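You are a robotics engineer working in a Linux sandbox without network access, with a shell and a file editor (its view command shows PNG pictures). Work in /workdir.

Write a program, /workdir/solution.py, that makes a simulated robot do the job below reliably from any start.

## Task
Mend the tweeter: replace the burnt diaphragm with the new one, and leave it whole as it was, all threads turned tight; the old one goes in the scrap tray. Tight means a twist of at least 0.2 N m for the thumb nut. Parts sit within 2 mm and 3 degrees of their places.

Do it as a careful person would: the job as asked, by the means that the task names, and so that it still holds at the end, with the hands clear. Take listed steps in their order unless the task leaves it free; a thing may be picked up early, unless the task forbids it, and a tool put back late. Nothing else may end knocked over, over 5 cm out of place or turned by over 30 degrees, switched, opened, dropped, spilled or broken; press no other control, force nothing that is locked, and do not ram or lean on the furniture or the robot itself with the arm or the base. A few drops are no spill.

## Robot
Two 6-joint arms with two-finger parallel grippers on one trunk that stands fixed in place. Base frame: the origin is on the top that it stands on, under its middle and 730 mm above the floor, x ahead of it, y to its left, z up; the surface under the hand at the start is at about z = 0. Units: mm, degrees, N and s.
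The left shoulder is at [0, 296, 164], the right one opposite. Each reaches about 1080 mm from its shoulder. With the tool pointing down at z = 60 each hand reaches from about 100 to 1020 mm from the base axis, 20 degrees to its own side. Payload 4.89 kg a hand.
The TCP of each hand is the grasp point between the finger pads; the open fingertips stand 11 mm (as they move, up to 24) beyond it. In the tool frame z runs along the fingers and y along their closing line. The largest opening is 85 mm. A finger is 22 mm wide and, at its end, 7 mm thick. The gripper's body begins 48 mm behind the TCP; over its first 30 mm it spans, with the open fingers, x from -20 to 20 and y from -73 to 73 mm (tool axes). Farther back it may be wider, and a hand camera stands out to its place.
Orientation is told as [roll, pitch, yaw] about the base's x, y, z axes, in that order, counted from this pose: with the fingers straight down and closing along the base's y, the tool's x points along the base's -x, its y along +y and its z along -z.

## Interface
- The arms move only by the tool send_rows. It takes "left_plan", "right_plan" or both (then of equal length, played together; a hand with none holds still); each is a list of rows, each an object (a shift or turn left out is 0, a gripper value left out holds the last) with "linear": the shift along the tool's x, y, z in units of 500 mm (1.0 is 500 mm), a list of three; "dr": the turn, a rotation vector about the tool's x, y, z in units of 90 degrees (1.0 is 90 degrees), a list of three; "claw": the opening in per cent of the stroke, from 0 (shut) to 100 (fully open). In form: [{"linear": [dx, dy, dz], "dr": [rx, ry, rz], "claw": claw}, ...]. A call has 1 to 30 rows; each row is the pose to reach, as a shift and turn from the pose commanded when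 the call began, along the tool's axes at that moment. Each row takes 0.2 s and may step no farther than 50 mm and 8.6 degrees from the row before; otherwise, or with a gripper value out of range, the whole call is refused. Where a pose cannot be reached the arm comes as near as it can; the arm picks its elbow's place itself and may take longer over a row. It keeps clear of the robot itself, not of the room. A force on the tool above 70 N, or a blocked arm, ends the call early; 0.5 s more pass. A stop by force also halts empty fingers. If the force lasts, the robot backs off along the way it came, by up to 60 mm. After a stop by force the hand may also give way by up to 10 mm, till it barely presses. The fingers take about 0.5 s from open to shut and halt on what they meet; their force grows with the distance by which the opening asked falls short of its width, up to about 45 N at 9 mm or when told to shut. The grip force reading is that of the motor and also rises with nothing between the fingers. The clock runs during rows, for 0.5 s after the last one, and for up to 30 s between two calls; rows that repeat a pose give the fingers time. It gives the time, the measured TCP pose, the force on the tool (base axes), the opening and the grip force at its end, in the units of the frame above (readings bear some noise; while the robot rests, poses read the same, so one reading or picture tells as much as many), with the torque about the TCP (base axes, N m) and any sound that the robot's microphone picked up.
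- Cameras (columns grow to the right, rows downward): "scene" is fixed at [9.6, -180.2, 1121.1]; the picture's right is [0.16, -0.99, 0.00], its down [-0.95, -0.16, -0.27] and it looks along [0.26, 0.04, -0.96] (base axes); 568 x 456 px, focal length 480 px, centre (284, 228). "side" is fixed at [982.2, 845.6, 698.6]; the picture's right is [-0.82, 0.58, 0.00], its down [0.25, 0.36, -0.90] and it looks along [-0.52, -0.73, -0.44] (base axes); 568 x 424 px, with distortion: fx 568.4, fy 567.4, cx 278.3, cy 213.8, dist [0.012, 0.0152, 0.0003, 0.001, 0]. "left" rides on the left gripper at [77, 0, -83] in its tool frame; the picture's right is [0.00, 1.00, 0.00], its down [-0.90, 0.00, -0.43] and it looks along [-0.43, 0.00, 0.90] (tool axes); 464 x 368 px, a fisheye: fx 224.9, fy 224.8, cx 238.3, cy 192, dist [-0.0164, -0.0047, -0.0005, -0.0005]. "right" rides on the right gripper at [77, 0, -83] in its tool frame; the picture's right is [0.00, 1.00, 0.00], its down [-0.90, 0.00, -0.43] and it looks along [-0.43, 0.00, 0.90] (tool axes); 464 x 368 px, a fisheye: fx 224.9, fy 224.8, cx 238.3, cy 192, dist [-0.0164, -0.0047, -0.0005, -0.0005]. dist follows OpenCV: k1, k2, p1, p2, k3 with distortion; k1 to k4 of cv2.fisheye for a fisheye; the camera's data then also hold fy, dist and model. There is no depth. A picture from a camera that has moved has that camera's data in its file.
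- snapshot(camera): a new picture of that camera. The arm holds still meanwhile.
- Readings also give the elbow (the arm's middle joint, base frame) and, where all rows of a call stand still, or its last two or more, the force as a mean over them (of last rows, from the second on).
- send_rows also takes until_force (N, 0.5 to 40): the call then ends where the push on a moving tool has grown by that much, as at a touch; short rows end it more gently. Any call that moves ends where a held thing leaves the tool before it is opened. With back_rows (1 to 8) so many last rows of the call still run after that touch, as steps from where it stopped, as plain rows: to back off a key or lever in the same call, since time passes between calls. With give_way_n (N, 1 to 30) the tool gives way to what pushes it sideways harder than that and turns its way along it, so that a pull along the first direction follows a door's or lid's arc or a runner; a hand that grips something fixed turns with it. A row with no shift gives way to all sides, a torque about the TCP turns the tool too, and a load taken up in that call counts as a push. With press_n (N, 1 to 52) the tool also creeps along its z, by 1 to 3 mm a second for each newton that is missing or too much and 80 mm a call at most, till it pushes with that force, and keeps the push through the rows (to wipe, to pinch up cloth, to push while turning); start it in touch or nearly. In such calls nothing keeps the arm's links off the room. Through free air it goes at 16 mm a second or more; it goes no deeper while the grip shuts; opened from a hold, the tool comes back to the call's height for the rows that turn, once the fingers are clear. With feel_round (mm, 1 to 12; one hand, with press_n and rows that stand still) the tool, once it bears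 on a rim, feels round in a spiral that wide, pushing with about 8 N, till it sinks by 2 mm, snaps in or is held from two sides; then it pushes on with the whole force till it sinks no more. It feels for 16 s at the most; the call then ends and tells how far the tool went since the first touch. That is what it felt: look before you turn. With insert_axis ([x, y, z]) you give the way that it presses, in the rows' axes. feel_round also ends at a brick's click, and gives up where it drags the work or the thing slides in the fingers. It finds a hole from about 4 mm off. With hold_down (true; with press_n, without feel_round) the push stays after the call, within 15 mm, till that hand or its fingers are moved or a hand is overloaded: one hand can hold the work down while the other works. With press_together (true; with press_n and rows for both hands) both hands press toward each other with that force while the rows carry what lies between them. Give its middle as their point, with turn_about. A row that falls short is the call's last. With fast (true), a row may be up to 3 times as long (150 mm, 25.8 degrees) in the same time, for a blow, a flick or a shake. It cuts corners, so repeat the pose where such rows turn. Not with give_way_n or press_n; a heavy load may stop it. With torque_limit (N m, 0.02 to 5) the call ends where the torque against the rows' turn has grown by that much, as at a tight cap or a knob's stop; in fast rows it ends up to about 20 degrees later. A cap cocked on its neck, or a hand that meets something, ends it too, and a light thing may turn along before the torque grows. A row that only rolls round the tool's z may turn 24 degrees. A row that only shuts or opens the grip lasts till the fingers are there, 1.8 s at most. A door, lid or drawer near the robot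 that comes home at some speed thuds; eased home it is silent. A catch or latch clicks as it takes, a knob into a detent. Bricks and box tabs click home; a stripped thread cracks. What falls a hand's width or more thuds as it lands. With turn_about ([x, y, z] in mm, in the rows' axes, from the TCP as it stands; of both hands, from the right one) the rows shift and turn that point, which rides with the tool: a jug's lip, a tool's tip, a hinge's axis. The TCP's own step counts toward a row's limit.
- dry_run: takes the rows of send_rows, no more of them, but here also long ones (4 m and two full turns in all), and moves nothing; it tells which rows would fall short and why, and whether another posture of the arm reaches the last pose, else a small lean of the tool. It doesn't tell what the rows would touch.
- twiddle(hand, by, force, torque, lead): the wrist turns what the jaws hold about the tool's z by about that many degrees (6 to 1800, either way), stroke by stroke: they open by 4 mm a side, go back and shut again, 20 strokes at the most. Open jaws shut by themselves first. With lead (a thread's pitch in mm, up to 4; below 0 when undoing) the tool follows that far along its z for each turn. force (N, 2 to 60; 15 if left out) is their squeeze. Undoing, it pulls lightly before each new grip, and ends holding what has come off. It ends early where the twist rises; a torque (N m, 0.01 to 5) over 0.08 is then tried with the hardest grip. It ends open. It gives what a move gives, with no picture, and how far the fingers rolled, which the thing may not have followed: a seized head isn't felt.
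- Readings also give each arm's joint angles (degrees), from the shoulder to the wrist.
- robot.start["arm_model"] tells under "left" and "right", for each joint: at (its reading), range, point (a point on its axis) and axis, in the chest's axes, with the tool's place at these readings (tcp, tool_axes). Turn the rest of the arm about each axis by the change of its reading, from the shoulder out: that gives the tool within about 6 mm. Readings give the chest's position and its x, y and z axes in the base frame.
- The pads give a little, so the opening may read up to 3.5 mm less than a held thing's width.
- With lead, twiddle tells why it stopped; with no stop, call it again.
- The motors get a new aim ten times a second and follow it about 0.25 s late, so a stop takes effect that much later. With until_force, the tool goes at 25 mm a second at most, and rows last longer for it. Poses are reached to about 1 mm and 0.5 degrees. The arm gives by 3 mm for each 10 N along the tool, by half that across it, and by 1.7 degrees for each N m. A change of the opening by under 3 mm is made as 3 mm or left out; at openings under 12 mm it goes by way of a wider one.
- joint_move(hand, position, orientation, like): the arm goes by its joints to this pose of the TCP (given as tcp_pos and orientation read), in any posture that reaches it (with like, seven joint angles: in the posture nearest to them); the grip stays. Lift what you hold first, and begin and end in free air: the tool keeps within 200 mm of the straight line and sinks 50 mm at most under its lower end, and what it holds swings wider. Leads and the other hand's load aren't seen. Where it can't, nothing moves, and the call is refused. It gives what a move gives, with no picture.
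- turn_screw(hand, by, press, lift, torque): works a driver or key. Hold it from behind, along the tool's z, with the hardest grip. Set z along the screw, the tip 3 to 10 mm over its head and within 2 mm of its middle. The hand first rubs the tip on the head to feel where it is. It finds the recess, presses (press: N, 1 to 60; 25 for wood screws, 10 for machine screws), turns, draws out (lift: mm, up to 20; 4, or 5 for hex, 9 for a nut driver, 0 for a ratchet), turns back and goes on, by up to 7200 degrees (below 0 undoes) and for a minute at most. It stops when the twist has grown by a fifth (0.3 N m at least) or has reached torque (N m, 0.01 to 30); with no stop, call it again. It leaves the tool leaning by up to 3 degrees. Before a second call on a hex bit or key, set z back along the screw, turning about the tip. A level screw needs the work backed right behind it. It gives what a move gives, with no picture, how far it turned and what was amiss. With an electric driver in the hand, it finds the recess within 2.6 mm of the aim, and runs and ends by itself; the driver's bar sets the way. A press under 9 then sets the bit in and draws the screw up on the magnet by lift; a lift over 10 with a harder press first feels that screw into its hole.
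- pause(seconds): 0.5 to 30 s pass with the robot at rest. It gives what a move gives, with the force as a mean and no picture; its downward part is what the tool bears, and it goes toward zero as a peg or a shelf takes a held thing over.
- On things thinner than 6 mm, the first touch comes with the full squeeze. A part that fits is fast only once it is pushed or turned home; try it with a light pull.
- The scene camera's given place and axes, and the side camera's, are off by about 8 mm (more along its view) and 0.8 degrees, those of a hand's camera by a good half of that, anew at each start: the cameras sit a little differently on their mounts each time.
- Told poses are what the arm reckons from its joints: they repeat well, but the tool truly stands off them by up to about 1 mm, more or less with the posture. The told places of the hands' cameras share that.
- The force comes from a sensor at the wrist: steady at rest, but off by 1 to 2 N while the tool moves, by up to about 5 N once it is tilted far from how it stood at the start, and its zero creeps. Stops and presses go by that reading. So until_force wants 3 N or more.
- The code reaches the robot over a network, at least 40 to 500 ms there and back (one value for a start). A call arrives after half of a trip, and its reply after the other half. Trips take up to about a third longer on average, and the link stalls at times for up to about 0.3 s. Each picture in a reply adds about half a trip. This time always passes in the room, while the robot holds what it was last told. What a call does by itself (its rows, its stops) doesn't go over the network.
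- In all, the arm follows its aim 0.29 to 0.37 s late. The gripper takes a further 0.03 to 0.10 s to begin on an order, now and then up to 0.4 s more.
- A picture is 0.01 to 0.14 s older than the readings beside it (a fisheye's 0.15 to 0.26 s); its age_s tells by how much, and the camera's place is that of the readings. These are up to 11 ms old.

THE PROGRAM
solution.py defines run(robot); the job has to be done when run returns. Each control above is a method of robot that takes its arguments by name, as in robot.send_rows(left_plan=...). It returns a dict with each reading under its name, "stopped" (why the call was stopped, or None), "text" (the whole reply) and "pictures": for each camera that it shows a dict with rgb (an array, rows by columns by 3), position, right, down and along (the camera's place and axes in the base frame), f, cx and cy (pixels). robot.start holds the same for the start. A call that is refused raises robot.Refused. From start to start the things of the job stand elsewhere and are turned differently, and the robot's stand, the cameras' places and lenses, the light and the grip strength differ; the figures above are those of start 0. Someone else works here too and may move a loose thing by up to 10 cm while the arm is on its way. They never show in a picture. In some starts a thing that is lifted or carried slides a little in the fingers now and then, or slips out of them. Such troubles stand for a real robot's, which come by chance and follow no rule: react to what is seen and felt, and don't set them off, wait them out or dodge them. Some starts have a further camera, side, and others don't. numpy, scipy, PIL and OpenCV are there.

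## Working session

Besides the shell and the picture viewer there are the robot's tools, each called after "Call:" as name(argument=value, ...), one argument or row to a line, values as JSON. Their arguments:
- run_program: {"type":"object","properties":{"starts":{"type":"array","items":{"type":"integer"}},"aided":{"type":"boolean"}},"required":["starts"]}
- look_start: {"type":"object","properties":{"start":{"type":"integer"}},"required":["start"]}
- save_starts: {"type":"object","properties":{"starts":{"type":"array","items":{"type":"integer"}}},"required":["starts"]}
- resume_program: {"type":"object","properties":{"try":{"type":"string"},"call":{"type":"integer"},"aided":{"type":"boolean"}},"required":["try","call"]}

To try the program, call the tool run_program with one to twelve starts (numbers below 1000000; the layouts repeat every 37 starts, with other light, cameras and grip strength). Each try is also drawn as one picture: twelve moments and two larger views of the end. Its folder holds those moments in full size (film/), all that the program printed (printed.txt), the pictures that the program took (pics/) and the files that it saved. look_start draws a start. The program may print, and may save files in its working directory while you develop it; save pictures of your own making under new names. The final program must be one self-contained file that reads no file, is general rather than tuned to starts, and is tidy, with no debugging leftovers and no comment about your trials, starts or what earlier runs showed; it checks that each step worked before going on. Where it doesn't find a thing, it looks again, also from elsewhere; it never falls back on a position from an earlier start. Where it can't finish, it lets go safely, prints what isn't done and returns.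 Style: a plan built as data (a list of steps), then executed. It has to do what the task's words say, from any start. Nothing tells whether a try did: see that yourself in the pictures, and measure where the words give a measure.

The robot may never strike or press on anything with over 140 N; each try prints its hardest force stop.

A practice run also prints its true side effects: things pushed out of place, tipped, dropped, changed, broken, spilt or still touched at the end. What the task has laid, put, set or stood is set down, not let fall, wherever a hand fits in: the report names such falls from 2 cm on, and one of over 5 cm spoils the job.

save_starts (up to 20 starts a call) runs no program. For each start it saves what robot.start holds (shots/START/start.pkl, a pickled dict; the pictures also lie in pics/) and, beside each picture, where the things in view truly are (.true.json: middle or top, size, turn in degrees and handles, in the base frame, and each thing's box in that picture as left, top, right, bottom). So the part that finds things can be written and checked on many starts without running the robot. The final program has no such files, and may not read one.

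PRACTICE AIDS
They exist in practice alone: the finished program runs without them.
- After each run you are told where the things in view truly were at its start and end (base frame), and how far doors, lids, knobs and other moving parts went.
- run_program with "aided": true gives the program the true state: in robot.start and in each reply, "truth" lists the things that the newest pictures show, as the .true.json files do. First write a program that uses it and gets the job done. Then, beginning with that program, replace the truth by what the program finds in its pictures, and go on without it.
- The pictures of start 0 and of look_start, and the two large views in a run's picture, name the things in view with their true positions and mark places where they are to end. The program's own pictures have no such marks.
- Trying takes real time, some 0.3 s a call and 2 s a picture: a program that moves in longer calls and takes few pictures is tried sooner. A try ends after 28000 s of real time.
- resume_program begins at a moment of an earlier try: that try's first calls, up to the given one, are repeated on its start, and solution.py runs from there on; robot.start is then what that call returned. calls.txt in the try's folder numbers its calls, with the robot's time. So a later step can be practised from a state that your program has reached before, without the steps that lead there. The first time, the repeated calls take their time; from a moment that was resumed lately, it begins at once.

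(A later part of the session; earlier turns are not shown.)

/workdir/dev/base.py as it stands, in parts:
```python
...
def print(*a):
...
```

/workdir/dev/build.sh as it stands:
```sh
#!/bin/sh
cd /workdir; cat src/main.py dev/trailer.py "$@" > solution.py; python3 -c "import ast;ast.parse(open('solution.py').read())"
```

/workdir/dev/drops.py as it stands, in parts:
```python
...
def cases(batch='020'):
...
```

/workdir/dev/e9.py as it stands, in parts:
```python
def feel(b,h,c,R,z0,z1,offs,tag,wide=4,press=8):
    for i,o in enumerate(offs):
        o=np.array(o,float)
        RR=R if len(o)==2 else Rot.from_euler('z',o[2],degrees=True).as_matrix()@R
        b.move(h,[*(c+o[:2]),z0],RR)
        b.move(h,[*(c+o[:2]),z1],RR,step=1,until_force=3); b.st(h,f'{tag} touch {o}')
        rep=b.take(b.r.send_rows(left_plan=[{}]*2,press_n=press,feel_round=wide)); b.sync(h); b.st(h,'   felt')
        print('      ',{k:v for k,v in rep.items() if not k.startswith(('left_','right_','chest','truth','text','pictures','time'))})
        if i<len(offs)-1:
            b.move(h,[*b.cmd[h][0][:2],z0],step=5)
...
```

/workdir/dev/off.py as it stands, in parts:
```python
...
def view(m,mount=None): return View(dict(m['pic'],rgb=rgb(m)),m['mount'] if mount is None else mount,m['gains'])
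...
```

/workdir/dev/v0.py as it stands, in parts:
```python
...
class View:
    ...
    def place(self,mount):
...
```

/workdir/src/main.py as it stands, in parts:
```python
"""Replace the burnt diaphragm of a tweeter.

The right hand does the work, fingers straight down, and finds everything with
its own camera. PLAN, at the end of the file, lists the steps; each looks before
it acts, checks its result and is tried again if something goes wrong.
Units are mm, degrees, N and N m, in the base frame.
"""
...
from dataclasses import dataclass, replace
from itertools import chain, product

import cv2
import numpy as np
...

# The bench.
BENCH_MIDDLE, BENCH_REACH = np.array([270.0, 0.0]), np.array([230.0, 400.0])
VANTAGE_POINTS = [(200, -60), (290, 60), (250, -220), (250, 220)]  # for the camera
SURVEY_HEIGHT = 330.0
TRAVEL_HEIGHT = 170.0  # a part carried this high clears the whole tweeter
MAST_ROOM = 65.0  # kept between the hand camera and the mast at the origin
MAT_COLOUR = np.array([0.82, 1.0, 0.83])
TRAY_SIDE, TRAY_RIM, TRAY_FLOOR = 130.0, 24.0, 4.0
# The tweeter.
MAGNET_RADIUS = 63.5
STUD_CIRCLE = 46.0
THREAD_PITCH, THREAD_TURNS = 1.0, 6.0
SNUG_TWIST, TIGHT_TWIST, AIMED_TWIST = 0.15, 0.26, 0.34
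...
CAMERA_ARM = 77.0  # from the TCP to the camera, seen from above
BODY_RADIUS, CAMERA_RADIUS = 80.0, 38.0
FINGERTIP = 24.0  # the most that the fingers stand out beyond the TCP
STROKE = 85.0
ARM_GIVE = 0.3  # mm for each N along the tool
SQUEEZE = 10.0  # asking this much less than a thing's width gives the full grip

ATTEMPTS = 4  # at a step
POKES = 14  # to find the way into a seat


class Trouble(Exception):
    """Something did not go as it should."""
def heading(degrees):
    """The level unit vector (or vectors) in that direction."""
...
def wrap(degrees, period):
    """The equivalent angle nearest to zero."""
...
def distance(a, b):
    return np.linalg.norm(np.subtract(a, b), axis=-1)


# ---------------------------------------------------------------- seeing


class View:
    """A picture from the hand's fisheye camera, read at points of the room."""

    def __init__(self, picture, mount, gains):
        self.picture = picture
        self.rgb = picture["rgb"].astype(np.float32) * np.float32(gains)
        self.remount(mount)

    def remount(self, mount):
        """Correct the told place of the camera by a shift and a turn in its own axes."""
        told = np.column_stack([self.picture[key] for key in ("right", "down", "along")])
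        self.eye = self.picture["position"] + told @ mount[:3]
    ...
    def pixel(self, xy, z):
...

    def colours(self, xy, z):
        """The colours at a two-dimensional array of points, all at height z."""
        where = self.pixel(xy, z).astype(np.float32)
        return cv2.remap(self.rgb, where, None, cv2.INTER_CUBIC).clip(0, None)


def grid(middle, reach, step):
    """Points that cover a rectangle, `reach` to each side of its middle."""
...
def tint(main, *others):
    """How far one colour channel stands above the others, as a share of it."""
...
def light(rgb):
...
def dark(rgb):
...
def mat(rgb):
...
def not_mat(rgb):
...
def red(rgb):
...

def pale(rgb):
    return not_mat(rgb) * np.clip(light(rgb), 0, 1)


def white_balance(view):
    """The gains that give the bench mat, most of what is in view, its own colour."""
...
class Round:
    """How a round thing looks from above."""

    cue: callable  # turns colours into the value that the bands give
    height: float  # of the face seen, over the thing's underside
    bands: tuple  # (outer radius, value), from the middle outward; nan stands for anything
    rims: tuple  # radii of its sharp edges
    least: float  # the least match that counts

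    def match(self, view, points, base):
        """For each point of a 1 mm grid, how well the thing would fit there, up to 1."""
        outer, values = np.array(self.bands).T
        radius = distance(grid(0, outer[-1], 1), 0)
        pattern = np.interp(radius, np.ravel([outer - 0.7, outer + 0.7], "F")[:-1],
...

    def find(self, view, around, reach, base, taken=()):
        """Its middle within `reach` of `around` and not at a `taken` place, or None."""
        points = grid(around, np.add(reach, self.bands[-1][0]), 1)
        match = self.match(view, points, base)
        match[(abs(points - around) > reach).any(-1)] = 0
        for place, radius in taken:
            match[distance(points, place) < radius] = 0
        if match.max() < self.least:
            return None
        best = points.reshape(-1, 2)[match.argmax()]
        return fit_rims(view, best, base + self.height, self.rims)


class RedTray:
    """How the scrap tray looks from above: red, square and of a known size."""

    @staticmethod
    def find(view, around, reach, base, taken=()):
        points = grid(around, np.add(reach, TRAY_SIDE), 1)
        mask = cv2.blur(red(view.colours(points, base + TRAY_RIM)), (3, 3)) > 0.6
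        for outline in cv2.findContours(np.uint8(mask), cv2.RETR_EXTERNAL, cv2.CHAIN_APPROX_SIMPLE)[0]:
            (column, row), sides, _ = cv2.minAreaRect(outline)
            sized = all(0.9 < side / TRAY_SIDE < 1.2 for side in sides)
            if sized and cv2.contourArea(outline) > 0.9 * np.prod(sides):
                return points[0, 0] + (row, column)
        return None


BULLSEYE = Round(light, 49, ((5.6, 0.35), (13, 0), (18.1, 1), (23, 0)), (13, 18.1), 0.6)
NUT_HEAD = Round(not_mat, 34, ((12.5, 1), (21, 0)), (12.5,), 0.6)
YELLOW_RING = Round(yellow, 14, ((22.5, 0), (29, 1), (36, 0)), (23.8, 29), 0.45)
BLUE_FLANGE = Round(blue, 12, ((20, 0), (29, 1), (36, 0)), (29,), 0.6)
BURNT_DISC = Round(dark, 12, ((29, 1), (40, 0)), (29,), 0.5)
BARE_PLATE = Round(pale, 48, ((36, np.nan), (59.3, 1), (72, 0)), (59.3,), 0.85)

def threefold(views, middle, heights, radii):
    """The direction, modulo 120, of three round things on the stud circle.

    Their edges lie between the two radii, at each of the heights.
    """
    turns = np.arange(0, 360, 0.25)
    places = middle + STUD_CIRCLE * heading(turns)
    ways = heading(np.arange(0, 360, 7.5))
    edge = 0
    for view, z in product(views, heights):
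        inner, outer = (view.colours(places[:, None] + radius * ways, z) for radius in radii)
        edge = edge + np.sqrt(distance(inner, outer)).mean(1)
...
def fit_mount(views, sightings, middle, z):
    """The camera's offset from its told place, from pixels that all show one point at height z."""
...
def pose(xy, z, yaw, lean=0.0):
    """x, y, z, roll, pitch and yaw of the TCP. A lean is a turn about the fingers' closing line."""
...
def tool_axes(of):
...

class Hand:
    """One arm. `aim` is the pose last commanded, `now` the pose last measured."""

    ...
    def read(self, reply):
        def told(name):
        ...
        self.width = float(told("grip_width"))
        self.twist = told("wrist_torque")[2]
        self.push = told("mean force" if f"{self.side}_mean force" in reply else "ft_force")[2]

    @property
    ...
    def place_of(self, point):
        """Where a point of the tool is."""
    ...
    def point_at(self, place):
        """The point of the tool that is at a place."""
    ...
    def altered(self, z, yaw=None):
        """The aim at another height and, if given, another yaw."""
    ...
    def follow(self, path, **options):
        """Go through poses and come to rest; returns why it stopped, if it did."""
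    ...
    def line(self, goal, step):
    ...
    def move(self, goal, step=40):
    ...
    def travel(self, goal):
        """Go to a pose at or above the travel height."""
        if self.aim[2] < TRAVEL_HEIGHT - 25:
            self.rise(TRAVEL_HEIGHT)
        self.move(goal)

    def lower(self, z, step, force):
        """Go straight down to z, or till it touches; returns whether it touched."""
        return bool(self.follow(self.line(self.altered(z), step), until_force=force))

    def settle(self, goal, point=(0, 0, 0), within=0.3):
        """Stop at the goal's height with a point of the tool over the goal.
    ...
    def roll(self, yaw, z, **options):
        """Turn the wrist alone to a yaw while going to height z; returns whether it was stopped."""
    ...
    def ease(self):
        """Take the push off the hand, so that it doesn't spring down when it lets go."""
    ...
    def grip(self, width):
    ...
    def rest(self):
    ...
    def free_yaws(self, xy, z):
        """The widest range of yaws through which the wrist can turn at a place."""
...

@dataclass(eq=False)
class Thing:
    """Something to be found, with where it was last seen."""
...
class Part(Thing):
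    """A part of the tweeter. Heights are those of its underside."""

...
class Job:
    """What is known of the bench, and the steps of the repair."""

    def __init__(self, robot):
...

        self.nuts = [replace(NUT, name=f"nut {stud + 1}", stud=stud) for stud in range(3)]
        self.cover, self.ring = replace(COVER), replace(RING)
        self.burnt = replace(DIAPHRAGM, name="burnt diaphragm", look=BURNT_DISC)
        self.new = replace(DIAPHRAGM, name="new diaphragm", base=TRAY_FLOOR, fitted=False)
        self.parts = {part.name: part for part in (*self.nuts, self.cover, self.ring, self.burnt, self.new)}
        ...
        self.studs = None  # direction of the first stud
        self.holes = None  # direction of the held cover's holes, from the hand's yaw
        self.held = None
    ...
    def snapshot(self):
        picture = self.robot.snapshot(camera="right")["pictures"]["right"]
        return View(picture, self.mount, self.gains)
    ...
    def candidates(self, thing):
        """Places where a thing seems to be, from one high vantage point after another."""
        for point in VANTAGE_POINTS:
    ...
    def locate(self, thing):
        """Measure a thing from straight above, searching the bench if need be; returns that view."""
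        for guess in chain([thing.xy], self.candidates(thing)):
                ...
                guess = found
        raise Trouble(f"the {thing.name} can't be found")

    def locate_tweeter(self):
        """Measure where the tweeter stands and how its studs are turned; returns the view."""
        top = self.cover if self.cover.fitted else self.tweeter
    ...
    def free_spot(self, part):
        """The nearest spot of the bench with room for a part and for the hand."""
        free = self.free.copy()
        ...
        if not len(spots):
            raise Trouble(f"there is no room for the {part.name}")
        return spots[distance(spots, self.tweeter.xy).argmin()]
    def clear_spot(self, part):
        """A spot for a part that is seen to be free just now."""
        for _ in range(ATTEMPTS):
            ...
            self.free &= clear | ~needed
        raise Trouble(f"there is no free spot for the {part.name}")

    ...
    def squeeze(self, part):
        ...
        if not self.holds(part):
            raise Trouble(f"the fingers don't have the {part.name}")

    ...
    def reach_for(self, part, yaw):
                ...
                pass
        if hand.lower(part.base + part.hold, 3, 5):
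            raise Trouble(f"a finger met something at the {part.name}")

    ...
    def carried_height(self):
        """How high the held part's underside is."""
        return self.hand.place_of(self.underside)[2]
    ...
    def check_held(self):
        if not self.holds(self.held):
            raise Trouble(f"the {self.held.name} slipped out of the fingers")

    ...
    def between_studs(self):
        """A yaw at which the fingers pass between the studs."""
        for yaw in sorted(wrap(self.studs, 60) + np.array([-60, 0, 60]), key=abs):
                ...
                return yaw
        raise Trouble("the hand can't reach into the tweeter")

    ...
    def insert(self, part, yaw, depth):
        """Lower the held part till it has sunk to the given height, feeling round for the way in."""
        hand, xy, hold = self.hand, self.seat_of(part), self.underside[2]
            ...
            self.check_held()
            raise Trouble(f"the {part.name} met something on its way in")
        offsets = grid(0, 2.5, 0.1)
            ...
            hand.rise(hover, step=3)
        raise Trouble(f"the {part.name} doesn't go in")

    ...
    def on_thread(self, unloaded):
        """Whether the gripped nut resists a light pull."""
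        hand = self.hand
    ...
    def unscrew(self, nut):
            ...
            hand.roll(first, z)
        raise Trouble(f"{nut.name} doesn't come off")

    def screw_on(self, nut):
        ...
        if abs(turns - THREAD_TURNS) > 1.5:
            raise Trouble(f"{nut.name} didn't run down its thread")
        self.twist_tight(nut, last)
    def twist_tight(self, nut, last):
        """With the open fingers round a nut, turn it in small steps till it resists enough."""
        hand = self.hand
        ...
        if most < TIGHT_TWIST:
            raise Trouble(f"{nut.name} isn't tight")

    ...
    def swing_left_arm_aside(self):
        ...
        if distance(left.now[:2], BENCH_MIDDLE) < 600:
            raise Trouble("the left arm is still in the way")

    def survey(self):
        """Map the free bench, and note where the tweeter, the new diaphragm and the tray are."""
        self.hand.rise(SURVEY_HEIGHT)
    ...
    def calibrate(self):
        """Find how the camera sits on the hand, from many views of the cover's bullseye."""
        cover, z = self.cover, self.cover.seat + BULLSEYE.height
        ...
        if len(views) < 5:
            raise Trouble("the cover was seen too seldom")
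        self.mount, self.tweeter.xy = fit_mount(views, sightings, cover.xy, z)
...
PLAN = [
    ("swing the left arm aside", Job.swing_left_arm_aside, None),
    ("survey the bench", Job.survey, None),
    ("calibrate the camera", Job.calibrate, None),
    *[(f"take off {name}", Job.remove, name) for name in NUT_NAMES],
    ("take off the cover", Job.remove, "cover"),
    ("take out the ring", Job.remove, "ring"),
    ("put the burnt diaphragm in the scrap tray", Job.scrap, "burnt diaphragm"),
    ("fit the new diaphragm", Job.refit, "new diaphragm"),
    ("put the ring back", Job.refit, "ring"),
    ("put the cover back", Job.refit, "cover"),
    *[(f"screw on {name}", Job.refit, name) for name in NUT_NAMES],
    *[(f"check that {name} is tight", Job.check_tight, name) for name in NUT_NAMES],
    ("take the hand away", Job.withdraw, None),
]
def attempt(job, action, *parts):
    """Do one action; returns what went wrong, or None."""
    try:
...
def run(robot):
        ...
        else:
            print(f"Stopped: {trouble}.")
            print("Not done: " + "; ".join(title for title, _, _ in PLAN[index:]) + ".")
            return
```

```bash
cd /workdir && cat > dev/solid.py <<'E'
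import sys,time; sys.path.insert(0,'/workdir/dev')
from drops import *
def unit(v): return v/np.linalg.norm(v,axis=-1,keepdims=True)
def brown(rgb): return np.clip(tint(rgb[...,0],rgb[...,1],rgb[...,2])/0.15,0,1)*(1-red(rgb)*np.clip(light(rgb)*2-1,0,1))
def brass(rgb):
    return np.clip((rgb[...,:2].min(-1)-rgb[...,2])/(rgb[...,:2].min(-1)+15)/0.2-0.6,0,1)
def metal(rgb): return not_mat(rgb)*np.clip(light(rgb)*1.5-0.5,0,1)
def coal(rgb): return not_mat(rgb)*np.clip(2-light(rgb)*2,0,1)
CFG=dict(edge=1.0,eps=0.05,var=0.02)
@dataclass(frozen=True)
class Solid:
    cue: callable
    drums: tuple   # radius, bottom, top, value; from the bottom up
    postures: tuple
    bore: float = 0.0
    @property
    def size(self): return max(np.hypot(r,max(-b,t)) for r,b,t,_ in self.drums)
    def render(self, eye, rays, middles, axes, blur):
        out = np.float32(eye-middles); axes=np.float32(axes)
        up = (out*axes).sum(1,keepdims=True); climb = axes@rays.T + 1e-6
        a = 1-climb**2+1e-6; b = out@rays.T-up*climb; c=(out**2).sum(1,keepdims=True)-up**2
        def radius(t): return np.sqrt(abs(c+t*(2*b+t*a)))
        def ends(bottom,top): return (bottom-up)/climb,(top-up)/climb
        def nearest(bottom,top):
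            t0,t1=ends(bottom,top); return radius(np.clip(-b/a,np.minimum(t0,t1),np.maximum(t0,t1)))
        model=np.zeros_like(a); covered=np.zeros_like(a); window=np.zeros_like(a); margin=2*blur+2+self.size/12
        for r,bottom,top,value in self.drums:
            share=np.clip((r-nearest(bottom,top))/blur+0.5,0,1)
            if self.bore: share*=np.clip((np.maximum(*map(radius,ends(bottom,top)))-self.bore)/blur+0.5,0,1)
            shown=np.where(up>bottom,share,share*(1-covered))
            model+=shown*(value-model); covered=np.maximum(covered,share)
            if top>bottom: window=np.maximum(window,np.clip((r+margin-nearest(bottom-margin,top+margin))/blur,0,1))
        return model,window/(window.sum(1,keepdims=True)+1e-3)
    def match(self, sample, middles, axes, blur):
        eye,rays,seen,tensor=sample; n=len(tensor[0])
        model,window=self.render(eye,rays,middles,axes,blur)
        gx,gy=np.gradient(model.reshape(-1,n,n),axis=(1,2)); size=np.hypot(gx,gy)+1e-6
        edges=((gx*gx*tensor[0]+2*gx*gy*tensor[1]+gy*gy*tensor[2])/size).sum((1,2))/(size.sum((1,2))+1)
        model-=(model*window).sum(1,keepdims=True)
        spread=window@seen**2-(window@seen)**2
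        return (model*window)@seen/np.sqrt((spread+CFG['var'])*((model**2*window).sum(1)+1e-4)),edges
    def sample(self, view, middle, reach, n):
        along=unit(middle-view.eye); right=unit(np.cross(along,[1,0,0])); down=np.cross(along,right)
        pts=middle+grid(0,reach,reach/n)@[right,down]
        rgb=view.colours(pts[...,:2],pts[...,2:])
        def shrink(x): return cv2.resize(np.float32(x),(n,n),interpolation=cv2.INTER_AREA)
        gx,gy=np.gradient(shrink(np.dstack([np.log(rgb.mean(-1)+12),mat(rgb)*0.4])),axis=(0,1))
        tensor=np.array([(gx*gx).sum(-1),(gx*gy).sum(-1),(gy*gy).sum(-1)]); tensor/=tensor[0]+tensor[2]+CFG['eps']**2
        return view.eye,np.float32(unit(shrink(pts)-view.eye).reshape(-1,3)),shrink(self.cue(rgb)).ravel(),tensor
    def lowest(self, middles, axes):
        up=axes[:,2]; return middles[:,2]+np.min([np.minimum(b*up,t*up)-r*np.sqrt(1-up**2+1e-9) for r,b,t,_ in self.drums],0)
    def fit1(self, views, guess, tilts):
        rng=np.random.default_rng(0); K=12
        middles=np.tile(guess,(K,1)).astype(float); axes=np.tile([0,0,1.],(K,1))
        for spread,swing,count,n in STAGES:
            reach=self.size*1.2+2*spread+3
            samples=[self.sample(v,middles[0],reach,n) for v in views]
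            pick=np.r_[np.arange(K),rng.integers(0,K,count)]; fresh=(np.arange(len(pick))>=K)[:,None]
            middles=middles[pick]+fresh*rng.normal(0,spread,(len(pick),3))*[1,1,1.5]
            axes=unit(axes[pick]+fresh*rng.normal(0,swing,(len(pick),3)))
            up=np.clip(axes[:,2:],*np.cos(np.radians(tilts[::-1])))
            axes=np.c_[unit(axes[:,:2]+1e-9)*np.sqrt(1-up**2),up]
            middles[:,2]-=np.minimum(self.lowest(middles,axes)+1,0)
            parts=np.mean([self.match(s,middles,axes,max(2*reach/n,spread)) for s in samples],0)
            score=(parts[0]+CFG['edge']*parts[1])/(1+CFG['edge'])
            best=np.argsort(-score)[:K]; middles,axes=middles[best],axes[best]
        return score.max(),middles[0],axes[0],parts[:,best[0]]
    def fit(self,views,guess): return max((self.fit1(views,guess,t) for t in self.postures),key=lambda f:f[0])
STAGES=[(8,5,600,24),(5,0.5,300,24),(4,0.3,200,28),(3,0.25,150,32),(2,0.15,120,32),(1.4,0.1,100,40),(1,0.07,80,40),(0.7,0.05,60,48),(0.4,0.03,60,48)]
def nut(side,shank): return ((3,-17,-17,0),(6,-17,-17,1),(6,-17,3,shank),(12.7,3,3,1),(12.7,3,17,side),(12.7,17,17,1))
NP=((0,0),(73,90),(180,180)); ANY=((0,90),(90,180))
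S={'nut':Solid(metal,nut(.55,.5),NP),
   'cover':Solid(coal,((60,-24.5,6.5,1),(23,6.5,24.5,1),(18.1,24.5,24.5,0),(13,24.5,24.5,1)),ANY),
   'ring':Solid(brass,((29,-7,7,1),),((0,90),),23.5),
   'burnt':Solid(brown,((29,-11.5,.5,1),(23,.5,6,1),(14,6,11,1)),ANY),
   'new':Solid(blue,((29,-11.5,.5,1),(23,.5,4.5,1),(20,4.5,8,0),(13,8,11.5,0)),ANY)}
def test(k,sol,batch='020',seed=1,verbose=1):
    rng=np.random.default_rng(seed); out=[]; t0=time.time()
    for c in cases(batch):
        if c['name'].split()[0]!=k: continue
        t=c['t']; ms=c['ms'][1:]
        vs=[view(m) for m in ms]; vs=[v for v in vs if v.pixel(np.array(t['centre'][:2]),t['centre'][2])[1]>35]
        s,m,a,pp=sol.fit(vs,np.array(t['centre'])+rng.normal(0,5,3))
        err=m-t['centre']; tilt=np.degrees(np.arccos(a[2]))
        bad=np.hypot(*err[:2])>2.5 or abs(err[2])>4 or abs(tilt-t['tilt'])>8
        out.append((bad,s))
        if bad and verbose or verbose>1: print('  ',c['run'],k,t['centre'],'tilt',t['tilt'],'-> %.0f'%tilt,'err',np.round(err,1),'score %.2f'%s,pp,flush=True)
    out=np.array(out); print('bad',out[:,0].sum(),'of',len(out),'scores',np.sort(out[out[:,0]==0,1])[:9],'%.1fs'%((time.time()-t0)/len(out)))
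E
cat > dev/t12.py <<'E'
from solid import *
cue=globals()[sys.argv[1]]
for edge in (1,3):
    CFG['edge']=edge; print(cue.__name__,edge); test('nut',Solid(cue,nut(.55,.5),NP))
E
cd dev; export OMP_NUM_THREADS=1 OPENBLAS_NUM_THREADS=1; (python3 t12.py pale > /tmp/a.txt &) ; python3 t12.py metal; sleep 5; cat /tmp/a.txt
```

```text
metal 1
   1004 nut [241.0, -91.0, 11.0] tilt 73 -> 83 err [0.7 1.3 0.6] score 0.53 [0.56 0.51]
bad 1.0 of 33 scores [0.52 0.53 0.53 0.55 0.57 0.58 0.61 0.65 0.69] 2.2s
metal 3
bad 0.0 of 33 scores [0.55 0.58 0.58 0.59 0.6  0.62 0.65 0.65 0.68] 2.4s
pale 1
bad 0.0 of 33 scores [0.49 0.53 0.54 0.54 0.55 0.56 0.59 0.62 0.66] 2.2s
pale 3
bad 0.0 of 33 scores [0.56 0.57 0.59 0.59 0.6  0.62 0.63 0.66 0.68] 2.2s
```

```bash
cd /workdir && python3 - <<'E'
s=open('dev/solid.py').read()
s=s.replace("    bore: float = 0.0\n","    ride: float = 0.0\n    bore: float = 0.0\n")
s=s.replace("def fit1(self, views, guess, tilts):","def fit1(self, views, guess, tilts, obst):")
s=s.replace("            parts=np.mean","            middles[:,2]=np.maximum(middles[:,2],floor(obst,middles[:,:2])+self.ride)\n            parts=np.mean")
s=s.replace("    def fit(self,views,guess): return max((self.fit1(views,guess,t) for t in self.postures),key=lambda f:f[0])",
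"""    def fit(self,views,guess,obst):
        views=[v for v in views if sees(v,guess)]
        if len(views)<2: return 0,guess,np.array([0,0,1.]),None
        return max((self.fit1(views,guess,t,obst) for t in self.postures),key=lambda f:f[0])
    def guesses(self,views,around,obst):
        points=grid(around,150,3); heights=np.arange(10,125,8); r=max(d[0] for d in self.drums)/3
        seen=np.array([np.mean([self.cue(v.colours(points,z)) for v in views],0) for z in heights])
        blob=gaussian_filter(seen,(0,.6*r,.6*r))-gaussian_filter(seen,(0,1.2*r,1.2*r))
        blob*=heights[:,None,None]>floor(obst,points)+self.ride
        blob*=np.exp(-distance(points,around)/200)
        out=[]
        for _ in range(5):
            level,*cell=np.unravel_index(blob.argmax(),blob.shape); out.append(np.r_[points[tuple(cell)],heights[level]])
            blob[np.hypot(distance(points,out[-1][:2]),(heights-heights[level])[:,None,None]/2)<20]=0
        return out""")
s=s.replace("CFG=dict(edge=1.0,","""def floor(obst,xy): return ((distance(xy[...,None,:],obst[:,:2])<obst[:,2])*obst[:,3]).max(-1)
def sees(v,p): return (abs(v.pixel(p[:2],p[2])-[232,184])<[215,165]).all()
CFG=dict(edge=2.0,""")
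s=s.replace("Solid(metal,nut(.55,.5),NP)","Solid(pale,nut(.55,.5),NP,10)").replace("((0,90),),23.5)","((0,90),),-6,23.5)").replace("(13,24.5,24.5,1)),ANY)","(13,24.5,24.5,1)),ANY,-3)")
s=s[:s.index("def test(")]+'''
def obstacles(c):
    o=[]
    for t in c['ms'][0]['truth']:
        if t==c['t'] or 'centre' not in t: continue
        x,y,z=t['centre']
        if distance(t['centre'],c['t']['centre'])<3: continue
        if t['name']=='tweeter magnet': o.append((x,y,63.5,48))
        if t['name']=='thumb nut': o.append((x,y,13,z+17))
        if t['name']=='back cover': o+=[(x,y,60,z+6),(x,y,23,z+24)]
        if t['name']=='clamp ring': o.append((x,y,29,z+7))
        if 'diaphragm' in t['name']: o+=[(x,y,29,z),(x,y,20,z+11)]
    return np.array(o+[(*c['ms'][0]['middle'],63.5,48)])
def test(kinds,batch='020',half=0):
    for c in cases(batch)[half::2]:
        k=c['name'].split()[0]
        if k not in kinds: continue
        t=c['t']; sol=S[k]; vs=[view(m) for m in c['ms'][1:]]; ob=obstacles(c)
        around=c['ms'][0]['pos'][:2]-c['ms'][0]['beside']; res=[]
        for g in sol.guesses(vs,around,ob):
            s,m,a,pp=sol.fit(vs,g,ob); err=m-t['centre']; tilt=np.degrees(np.arccos(a[2]))
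            near=np.linalg.norm(err)<12; bad=np.hypot(*err[:2])>3 or abs(err[2])>5 or abs(tilt-t['tilt'])>11
            res.append(('T' if not bad else 'n' if near else 'f')+'%.2f'%s+('' if near or s<0.45 else str(np.round(m).astype(int).tolist()).replace(' ','')+'%d'%tilt))
        print(c['run'],k,int(t['centre'][2]),t['tilt'],' '.join(res),flush=True)
if __name__=='__main__': test(sys.argv[3:] or list(S),sys.argv[1],int(sys.argv[2]))
'''
open('dev/solid.py','w').write(s)
E
cd dev; export OMP_NUM_THREADS=1 OPENBLAS_NUM_THREADS=1; (python3 solid.py 020 0 > /tmp/a.txt 2>&1 &) ; python3 solid.py 020 1; sleep 20; cat /tmp/a.txt
```

```text
1002 nut 17 0 T0.74 T0.74 f0.37 f0.38 f0.36
1002 nut 97 0 T0.71 f0.32 f0.46[236,-108,107]73 f0.40 f0.25
1004 nut 17 0 T0.80 T0.80 f0.38 f0.39 f0.36
1004 nut 17 180 T0.78 f0.49[215,-57,44]180 f0.40 f0.49[215,-57,44]180 f0.46[250,-101,18]73
1005 nut 17 0 T0.74 f0.39 T0.74 f0.41 f0.40
1005 nut 17 0 T0.74 f0.47[362,-158,44]180 T0.74 f0.47[229,-31,44]77 f0.51[229,-23,28]73
1007 nut 92 90 T0.59 f0.45[417,-196,20]73 T0.60 f0.36 f0.54[327,-5,104]73
1007 nut 17 180 T0.71 f0.39 f0.39 f0.35 f0.44
1009 nut 17 180 T0.74 f0.42 f0.43 f0.40 f0.28
1009 nut 17 0 T0.78 T0.78 f0.37 f0.37 f0.34
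1010 nut 17 0 T0.76 T0.76 f0.39 f0.38 f0.40
1010 nut 17 0 T0.79 T0.79 f0.35 f0.53[222,-396,11]73 f0.47[260,-394,11]76
1010 ring 52 21 f0.54[154,-138,64]45 f0.54[154,-137,64]45 f0.54[155,-136,64]43 f0.54[154,-138,64]44 f0.54[155,-138,64]43
1012 nut 17 0 T0.69 f0.42 f0.47[315,-146,27]73 T0.69 f0.34
1012 cover 88 0 f0.00 f0.00 f0.00 f0.00 f0.00
1013 nut 97 0 f0.32 T0.54 T0.54 f0.38 f0.37
1013 ring 26 49 T0.83 T0.83 T0.84 T0.83 f0.29
1014 nut 17 0 T0.77 f0.39 f0.39 T0.77 f0.38
1014 cover 27 174 T0.83 T0.80 T0.80 n0.73 T0.83
1015 nut 114 0 f0.39 T0.58 T0.58 f0.37 f0.47[136,-64,105]73
1017 nut 17 0 T0.79 T0.79 f0.43 f0.32 f0.31
1017 nut 17 0 T0.83 T0.83 f0.41 f0.41 f0.42
1001 nut 114 0 T0.60 f0.44 f0.35 T0.51 T0.60
1002 nut 96 0 T0.73 f0.25 f0.39 f0.39 f0.39
1002 cover 63 57 T0.79 T0.76 T0.75 T0.77 T0.80
1004 nut 11 73 f0.55[215,-58,44]180 T0.56 f0.36 f0.55[214,-58,44]180 f0.38
1004 cover 73 0 T0.80 T0.80 T0.80 T0.80 T0.86
1005 nut 17 0 T0.72 T0.72 f0.39 f0.38 f0.40
1005 ring 67 0 n0.56 n0.57 n0.57 n0.56 T0.58
1007 nut 17 180 T0.74 f0.37 f0.38 f0.28 f0.44
1007 cover 73 0 T0.72 T0.72 T0.72 T0.70 T0.72
1009 nut 11 73 f0.50[245,-37,106]73 T0.57 f0.49[248,-100,25]73 f0.39 f0.51[244,-39,110]73
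1009 cover 73 0 T0.79 T0.79 T0.79 f0.76[210,-24,53]175 T0.79
1010 nut 17 0 T0.76 f0.50[205,1,44]180 f0.50[205,1,44]180 f0.39 f0.37
1010 cover 25 0 T0.79 T0.75 n0.71 T0.75 T0.79
1012 nut 17 0 T0.72 f0.38 T0.72 f0.28 f0.34
1012 nut 13 90 T0.59 f0.36 f0.30 f0.42 f0.40
1013 nut 17 180 T0.78 f0.44 f0.41 f0.33 f0.43
1013 nut 17 0 T0.76 T0.76 f0.39 f0.37 f0.37
1014 nut 96 0 T0.66 f0.47[523,-64,25]0 f0.32 f0.48[524,-64,24]0 f0.42
1014 nut 13 90 T0.66 f0.46[264,65,28]74 f0.42 f0.27 f0.28
1014 ring 52 29 f0.42 f0.45 f0.44 f0.36 f0.42
1015 nut 17 0 T0.76 T0.76 f0.45[203,2,106]73 f0.37 f0.42
1017 nut 97 0 T0.73 f0.49[233,-132,44]180 f0.38 f0.39 f0.49[233,-132,44]180
1017 cover 61 49 T0.85 T0.84 f0.83[287,-113,49]130 T0.84 T0.83
```

```bash
cd /workdir && python3 - <<'E'
s=open('dev/solid.py').read()
s=s.replace("Solid(brass,","Solid(yellow,").replace("(13,24.5,24.5,1)),ANY,-3)","(13,24.5,24.5,1)),((0,90),),-3)")
s=s.replace("def sees(v,p): return (abs(v.pixel(p[:2],p[2])-[232,184])<[215,165]).all()","def shows(v,xy,z): return (abs(v.pixel(xy,z)-[232,184])<[215,175]).all(-1)\ndef sees(v,p): return shows(v,p[:2],p[2])")
s=s.replace("np.mean([self.cue(v.colours(points,z)) for v in views],0)","np.mean([self.cue(v.colours(points,z))*shows(v,points,z) for v in views],0)")
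s=s.replace("/2)<20]=0","/2)<self.size]=0")
s=s.replace("o.append((x,y,13,z+17))","o.append((x,y,16,z+17+60*c['name'].startswith('nut')))")
open('dev/solid.py','w').write(s)
E
cat > dev/t12.py <<'E'
from solid import *
def grey(rgb): return not_mat(rgb)*np.clip(light(rgb)*1.5,0,1)
def soft(rgb): return np.clip(1.2-tint(rgb[...,1],rgb[...,0],rgb[...,2])/0.15,0,1)*np.clip(light(rgb)*1.3,0,1)
cs=[c for c in cases() if c['name'].startswith('nut') and c['t']['tilt'] in (73,90)]
for cue in (pale,not_mat,soft):
  for dr in (nut(.55,.5),((6,-17,3,1),(12.7,3,17,1)),((5.5,-17,3,1),(12.7,3,17,1),(12.7,17,17,0.3))):
    sol=Solid(cue,dr,((73,90),),10); o=[]
    for c in cs:
        s,m,a,pp=sol.fit([view(m) for m in c['ms'][1:]],np.array(c['t']['centre'])+3,obstacles(c))
        o.append('%.2f(%.2f %.2f) e%.1f t%+d'%(s,*pp,distance(m,c['t']['centre']),np.degrees(np.arccos(a[2]))-c['t']['tilt']))
    print(cue.__name__,len(dr),' | '.join(o),flush=True)
E
cd dev; export OMP_NUM_THREADS=1 OPENBLAS_NUM_THREADS=1; (python3 solid.py 020 0 ring cover > /tmp/a.txt 2>&1; python3 solid.py 020 1 ring cover >> /tmp/a.txt 2>&1 ) & python3 t12.py; wait; cat /tmp/a.txt
```

```text
pale 6 0.56(0.54 0.57) e1.1 t+0 | 0.61(0.42 0.71) e0.7 t-2 | 0.57(0.44 0.63) e1.1 t+2 | 0.59(0.57 0.61) e1.0 t-1 | 0.66(0.66 0.65) e1.0 t-2
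pale 2 0.62(0.65 0.61) e0.7 t+1 | 0.65(0.49 0.73) e0.8 t+0 | 0.63(0.57 0.66) e1.1 t+1 | 0.64(0.66 0.63) e1.5 t+0 | 0.70(0.72 0.69) e1.5 t+0
pale 3 0.65(0.71 0.62) e0.9 t+0 | 0.67(0.54 0.73) e1.4 t+0 | 0.64(0.66 0.64) e0.8 t+2 | 0.65(0.69 0.62) e1.6 t-1 | 0.72(0.75 0.70) e1.2 t-1
not_mat 6 0.58(0.60 0.57) e1.0 t+2 | 0.55(0.23 0.72) e1.8 t-1 | 0.58(0.46 0.64) e0.7 t+2 | 0.59(0.58 0.60) e1.5 t+0 | 0.67(0.68 0.66) e1.4 t+0
not_mat 2 0.63(0.71 0.59) e1.3 t+3 | 0.56(0.24 0.73) e0.9 t+0 | 0.64(0.60 0.66) e0.8 t+1 | 0.64(0.67 0.63) e1.4 t+0 | 0.71(0.75 0.69) e1.4 t+0
not_mat 3 0.65(0.73 0.61) e1.4 t+3 | 0.57(0.22 0.74) e1.2 t+0 | 0.65(0.70 0.62) e1.3 t+1 | 0.65(0.71 0.63) e1.7 t-1 | 0.73(0.78 0.71) e0.9 t-1
soft 6 0.55(0.52 0.56) e1.3 t+1 | 0.59(0.37 0.70) e0.6 t-3 | 0.57(0.48 0.62) e1.7 t+0 | 0.62(0.64 0.60) e1.3 t-1 | 0.65(0.64 0.66) e0.6 t+0
soft 2 0.61(0.63 0.60) e0.9 t+2 | 0.63(0.44 0.72) e1.2 t+0 | 0.64(0.62 0.65) e1.3 t+2 | 0.67(0.74 0.63) e1.6 t+0 | 0.70(0.72 0.69) e0.9 t+0
soft 3 0.64(0.68 0.62) e1.4 t+0 | 0.65(0.47 0.73) e1.5 t+0 | 0.66(0.71 0.63) e0.9 t+0 | 0.67(0.77 0.62) e1.3 t-1 | 0.71(0.74 0.70) e1.1 t+0
1002 cover 63 57 T0.75 f0.40 f0.49[496,-103,78]83 f0.53[286,-121,65]39 f0.36
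1004 cover 73 0 T0.80 f0.43 f0.42 f0.45 n0.58
1005 ring 67 0 f0.38 T0.61 f0.35 f0.44 f0.35
1007 cover 73 0 T0.72 f0.43 f0.47[515,-105,90]51 f0.44 f0.40
1009 cover 73 0 T0.79 f0.43 f0.44 f0.42 f0.54[195,-32,78]37
1010 cover 25 0 T0.78 f0.39 f0.46[291,-116,57]41 f0.35 f0.40
1014 ring 52 29 f0.41 f0.45 f0.35 f0.45 T0.78
1017 cover 61 49 T0.85 f0.57[277,-113,64]38 f0.49[301,-119,51]30 f0.52[292,-100,71]43 T0.79
1010 ring 52 21 f0.50[323,-284,28]56 f0.37 T0.79 T0.78 T0.78
1012 cover 88 0 f0.45[331,-46,59]90 f0.44 f0.17 T0.70 f0.40
1013 ring 26 49 T0.84 f0.31 T0.84 f0.39 f0.29
1014 cover 27 174 f0.70[346,-273,42]18 f0.49[339,-74,48]21 f0.35 f0.40 f0.45
```

```bash
cd /workdir && python3 - <<'E'
s=open('src/main.py').read()
def sub(a,b,n=1):
    global s
    assert s.count(a)==n,(s.count(a),a); s=s.replace(a,b)
def between(a,b,new):
    global s
    i=s.index(a); j=s.index(b,i); s=s[:i]+new+s[j:]

sub('''The right hand does the work, fingers straight down, and finds everything with
its own camera. PLAN, at the end of the file, lists the steps; each looks before
it acts, checks its result and is tried again if something goes wrong.
''','''The right hand does the work and finds everything with its own camera. PLAN, at
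the end of the file, lists the steps; each looks before it acts, checks its result
and is tried again if something goes wrong. A part that has slipped or been moved
is first searched for and stood upright on the bench, however it lies.
''')
between('TRAVEL_HEIGHT = 170.0','MAT_COLOUR','''TRAVEL_HEIGHT = 170.0  # of the empty hand
MAST_RADIUS, MAST_ROOM = 40.0, 65.0  # the mast stands at the origin; the camera keeps its distance
''')
sub('''MAGNET_RADIUS = 63.5
STUD_CIRCLE = 46.0
''','''MAGNET_RADIUS, MAGNET_TOP = 63.5, 48.0
STUD_CIRCLE, STUD_RADIUS, STUD_TOP = 46.0, 3.0, 89.0
''')
sub('''STROKE = 85.0
''','''PAD = 16.0  # from the TCP to where the pads bear on a part
STROKE = 85.0
LEANS = (-45.0, 60.0)  # as far as the hand can lean near the bench, camera down and camera up
''')
sub('''ATTEMPTS = 4  # at a step
POKES = 14  # to find the way into a seat
''','''ATTEMPTS = 6  # at a step
POKES = 30  # to find the way into a seat
''')
sub('''    return np.linalg.norm(np.subtract(a, b), axis=-1)
''','''    return np.linalg.norm(np.subtract(a, b), axis=-1)


def unit(vector):
    return vector / np.linalg.norm(vector, axis=-1, keepdims=True)


def floor(obstacles, xy, margin=0.0):
    """How high the obstacles, upright discs given as x, y, radius and top, stand at each place."""
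    inside = distance(xy[..., None, :], obstacles[:, :2]) < obstacles[:, 2] + margin
    return (inside * obstacles[:, 3]).max(-1)


def least_height(x):
    """How high the hand has to keep beyond the bench's far edge, where the leaflet leans."""
    return 1.4 * (x - BENCH_MIDDLE[0] - BENCH_REACH[0] + 25)
''')
sub('''    def colours(self, xy, z):
        """The colours at a two-dimensional array of points, all at height z."""''','''    def shows(self, xy, z):
        half = np.array(self.rgb.shape[1::-1]) / 2
        return (abs(self.pixel(xy, z) - half) < half - 12).all(-1)

    def colours(self, xy, z):
        """The colours at a two-dimensional array of points."""''')
sub('''def pale(rgb):
    return not_mat(rgb) * np.clip(light(rgb), 0, 1)
''','''def brown(rgb):
    return np.clip(tint(rgb[..., 0], rgb[..., 1], rgb[..., 2]) / 0.15, 0, 1) * np.clip(2.5 - 2 * light(rgb), 0, 1)


def pale(rgb):
    return not_mat(rgb) * np.clip(light(rgb), 0, 1)


def dull(rgb):
    return not_mat(rgb) * np.clip(2 - 2 * light(rgb), 0, 1)
''')
sub('''    bands: tuple  # (outer radius, value), from the middle outward; nan stands for anything''','''    bands: tuple  # (outer radius, value), from the middle outward; nan stands for anything''')
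between('    def find(self, view, around, reach, base, taken=()):\n        """Its middle','        if match.max()','''    def find(self, view, around, reach, base):
        """Its middle within `reach` of `around`, or None."""
        points = grid(around, np.add(reach, self.bands[-1][0]), 1)
        match = self.match(view, points, base)
        match[(abs(points - around) > reach).any(-1)] = 0
''')
sub('def find(view, around, reach, base, taken=()):','def find(view, around, reach, base):')
sub('''def threefold(views''','''@dataclass(frozen=True)
class Solid:
    """How a part looks from any side: as a stack of drums about one axis."""

    cue: callable  # turns colours into the value that the drums give
    drums: tuple  # (radius, bottom, top, value), from the bottom up; heights count from the middle
    tilts: tuple  # least and most angle of its axis from the vertical
    ride: float  # least height of its middle over what is beneath it
    bore: float = 0.0

    # The rounds of a fit: scatter of places and of axes, number of tries, size of the patches.
    ROUNDS = ((8, 5, 600, 24), (5, 0.5, 300, 24), (4, 0.3, 200, 28), (3, 0.25, 150, 32), (2, 0.15, 120, 32),
              (1.4, 0.1, 100, 40), (1, 0.07, 80, 40), (0.7, 0.05, 60, 48), (0.4, 0.03, 60, 48))

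    @property
    def size(self):
        return max(np.hypot(radius, max(-bottom, top)) for radius, bottom, top, _ in self.drums)

    def lowest(self, middle, axis):
        """The height of its lowest point."""
        up = axis[..., 2].clip(-1, 1)
        return middle[..., 2] + np.min([np.minimum(bottom * up, top * up) - radius * np.sqrt(1 - up**2)
                                        for radius, bottom, top, _ in self.drums], 0)

    def draw(self, eye, rays, middles, axes, blur):
        """For each way it may lie, the value that each ray meets, and whether the ray passes near."""
        out, axes = np.float32(eye - middles), np.float32(axes)
        above, climb = (out * axes).sum(1, keepdims=True), axes @ rays.T + 1e-6
        a, b, c = 1 - climb**2 + 1e-6, out @ rays.T - above * climb, (out**2).sum(1, keepdims=True) - above**2

        def aside(length):
            return np.sqrt(abs(c + length * (2 * b + length * a)))

        def nearest(bottom, top):
            ends = (bottom - above) / climb, (top - above) / climb
            return aside(np.clip(-b / a, np.minimum(*ends), np.maximum(*ends)))

        drawn, covered, near = np.zeros((3, *a.shape), np.float32)
        margin = 2 * blur + 2 + self.size / 12
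        for radius, bottom, top, value in self.drums:
            share = np.clip((radius - nearest(bottom, top)) / blur + 0.5, 0, 1)
            if self.bore:
                farthest = np.maximum(nearest(bottom, bottom), nearest(top, top))
                share *= np.clip((farthest - self.bore) / blur + 0.5, 0, 1)
            drawn += np.where(above > bottom, share, share * (1 - covered)) * (value - drawn)
            covered = np.maximum(covered, share)
            near = np.maximum(near, np.clip((radius + margin - nearest(bottom - margin, top + margin)) / blur, 0, 1))
        return drawn, near

    def match(self, view, middles, axes, scatter, side):
        """For each way it may lie, how well its colour and its edges fit a view, up to 1."""
        reach, along = 1.2 * self.size + 2 * scatter + 3, unit(middles[0] - view.eye)
        across = unit(np.cross(along, [1, 0, 0]))
        points = middles[0] + grid(0, reach, reach / side) @ [across, np.cross(along, across)]
        rgb = view.colours(points[..., :2], points[..., 2:])
        rays, seen, shade = (cv2.resize(np.float32(patch), (side, side), interpolation=cv2.INTER_AREA) for patch in
                             (points - view.eye, self.cue(rgb), np.dstack([2 * dark(rgb), 0.4 * mat(rgb)])))
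        drawn, near = self.draw(view.eye, unit(rays).reshape(-1, 3), middles, axes, max(2 * reach / side, scatter))

        slopes = np.array(np.gradient(shade, axis=(0, 1)))
        slopes /= np.sqrt((slopes**2).sum((0, 3), keepdims=True) + 0.05**2)
        normals = np.array(np.gradient(drawn.reshape(-1, side, side), axis=(1, 2)))
        outline = np.hypot(*normals) + 1e-6
        aligned = sum((normals * slope[:, None]).sum(0) ** 2 for slope in np.moveaxis(slopes, 3, 0))
        edges = (aligned / outline).sum((1, 2)) / (outline.sum((1, 2)) + 1)

        near /= near.sum(1, keepdims=True) + 1e-3
        drawn -= (drawn * near).sum(1, keepdims=True)
        spread = near @ seen.ravel() ** 2 - (near @ seen.ravel()) ** 2
        colour = (drawn * near) @ seen.ravel() / np.sqrt((spread + 0.02) * ((drawn**2 * near).sum(1) + 1e-4))
        return (colour + 2 * edges) / 3

    def fit(self, views, guess, obstacles):
        """How it lies near a guess, found by trying ever closer round the best ways so far."""
        views = [view for view in views if view.shows(guess[:2], guess[2])]
        if len(views) < 2:
            return Lie(0, guess, UP)
        random, kept = np.random.default_rng(0), 12
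        middles, axes = np.tile(guess, (kept, 1)), np.tile(UP, (kept, 1))
        for scatter, swing, tries, side in self.ROUNDS:
            parents = random.integers(kept, size=tries)
            middles = np.r_[middles, middles[parents] + random.normal(0, scatter, (tries, 3)) * [1, 1, 1.5]]
            axes = unit(np.r_[axes, axes[parents] + random.normal(0, swing, (tries, 3))])
            up = axes[:, 2:].clip(*np.cos(np.radians(self.tilts[::-1])))
            axes = np.c_[unit(axes[:, :2] + 1e-9) * np.sqrt(1 - up**2), up]
            middles[:, 2] = np.maximum(middles[:, 2] - np.minimum(self.lowest(middles, axes) + 1, 0),
                                       floor(obstacles, middles[:, :2]) + self.ride)
            match = np.mean([self.match(view, middles, axes, scatter, side) for view in views], 0)
            best = np.argsort(-match)[:kept]
            middles, axes = middles[best], axes[best]
        return Lie(match.max(), middles[0], axes[0])

    def guesses(self, views, around, obstacles):
        """A few places near `around` where all views show a blob of its colour and size."""
        points, heights = grid(around, 180, 3), np.arange(10.0, 125, 8)[:, None, None]
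        seen = np.array([np.mean([self.cue(view.colours(points, z)) * view.shows(points, z) for view in views], 0)
                         for z in heights.ravel()])
        blur = np.array([0, 0.2, 0.2]) * max(drum[0] for drum in self.drums)
        blob = (gaussian_filter(seen, blur) - gaussian_filter(seen, 2 * blur)) * np.exp(-distance(points, around) / 100)
        blob *= heights > floor(obstacles, points) + self.ride
        for _ in range(6):
            level, *cell = np.unravel_index(blob.argmax(), blob.shape)
            guess = np.r_[points[tuple(cell)], heights[level, 0]]
            blob[np.hypot(distance(points, guess[:2]), (heights - guess[2]) / 2) < self.size] = 0
            yield guess


class Lie(NamedTuple):
    """How a part lies."""

    match: float
    middle: np.ndarray
    axis: np.ndarray  # from its underside to its top


def either_way_up(solid):
    return solid, replace(solid, tilts=(180 - solid.tilts[1], 180))


NUT_SHAPES = (*either_way_up(Solid(pale, ((3, -17, -17, 0), (6, -17, -17, 1), (6, -17, 3, 0.5), (12.7, 3, 3, 1),
                                          (12.7, 3, 17, 0.55), (12.7, 17, 17, 1)), (0, 0), 10)),
              Solid(pale, ((5.5, -17, 3, 1), (12.7, 3, 17, 1), (12.7, 17, 17, 0.3)), (73, 90), 10))
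COVER_SHAPES = (Solid(dull, ((60, -24.5, 6.5, 1), (23, 6.5, 24.5, 1), (18.1, 24.5, 24.5, 0), (13, 24.5, 24.5, 1)),
                      (0, 90), -3),)
RING_SHAPES = (Solid(yellow, ((29, -7, 7, 1),), (0, 90), -6, bore=23.5),)
BURNT_SHAPES = either_way_up(Solid(brown, ((29, -11.5, 0.5, 1), (23, 0.5, 6, 1), (14, 6, 11, 1)), (0, 90), 0))
NEW_SHAPES = either_way_up(Solid(blue, ((29, -11.5, 0.5, 1), (23, 0.5, 4.5, 1), (20, 4.5, 8, 0), (13, 8, 11.5, 0)),
                                 (0, 90), 0))


def threefold(views''')
sub('from itertools import chain, product\n','from itertools import chain, product\nfrom typing import NamedTuple\n')
sub('# The bench.\n','UP = np.array([0.0, 0.0, 1.0])\n\n# The bench.\n')
sub('''class Hand:
''','''def hand_points(shut, wide):
    """Points that fill the hand, in tool axes, while its fingers close from one opening to another."""
    tip = np.interp(shut, (26, 58, STROKE), (FINGERTIP, 19.5, 11))
    boxes = [((-11, 11), (shut / 2, wide / 2 + 8), (-15, tip)),  # a finger
             ((-18, 18), (shut / 2, wide / 2 + 28), (-48, -15)),  # its links
             ((-20, 20), (0, 73), (-78, -48)),
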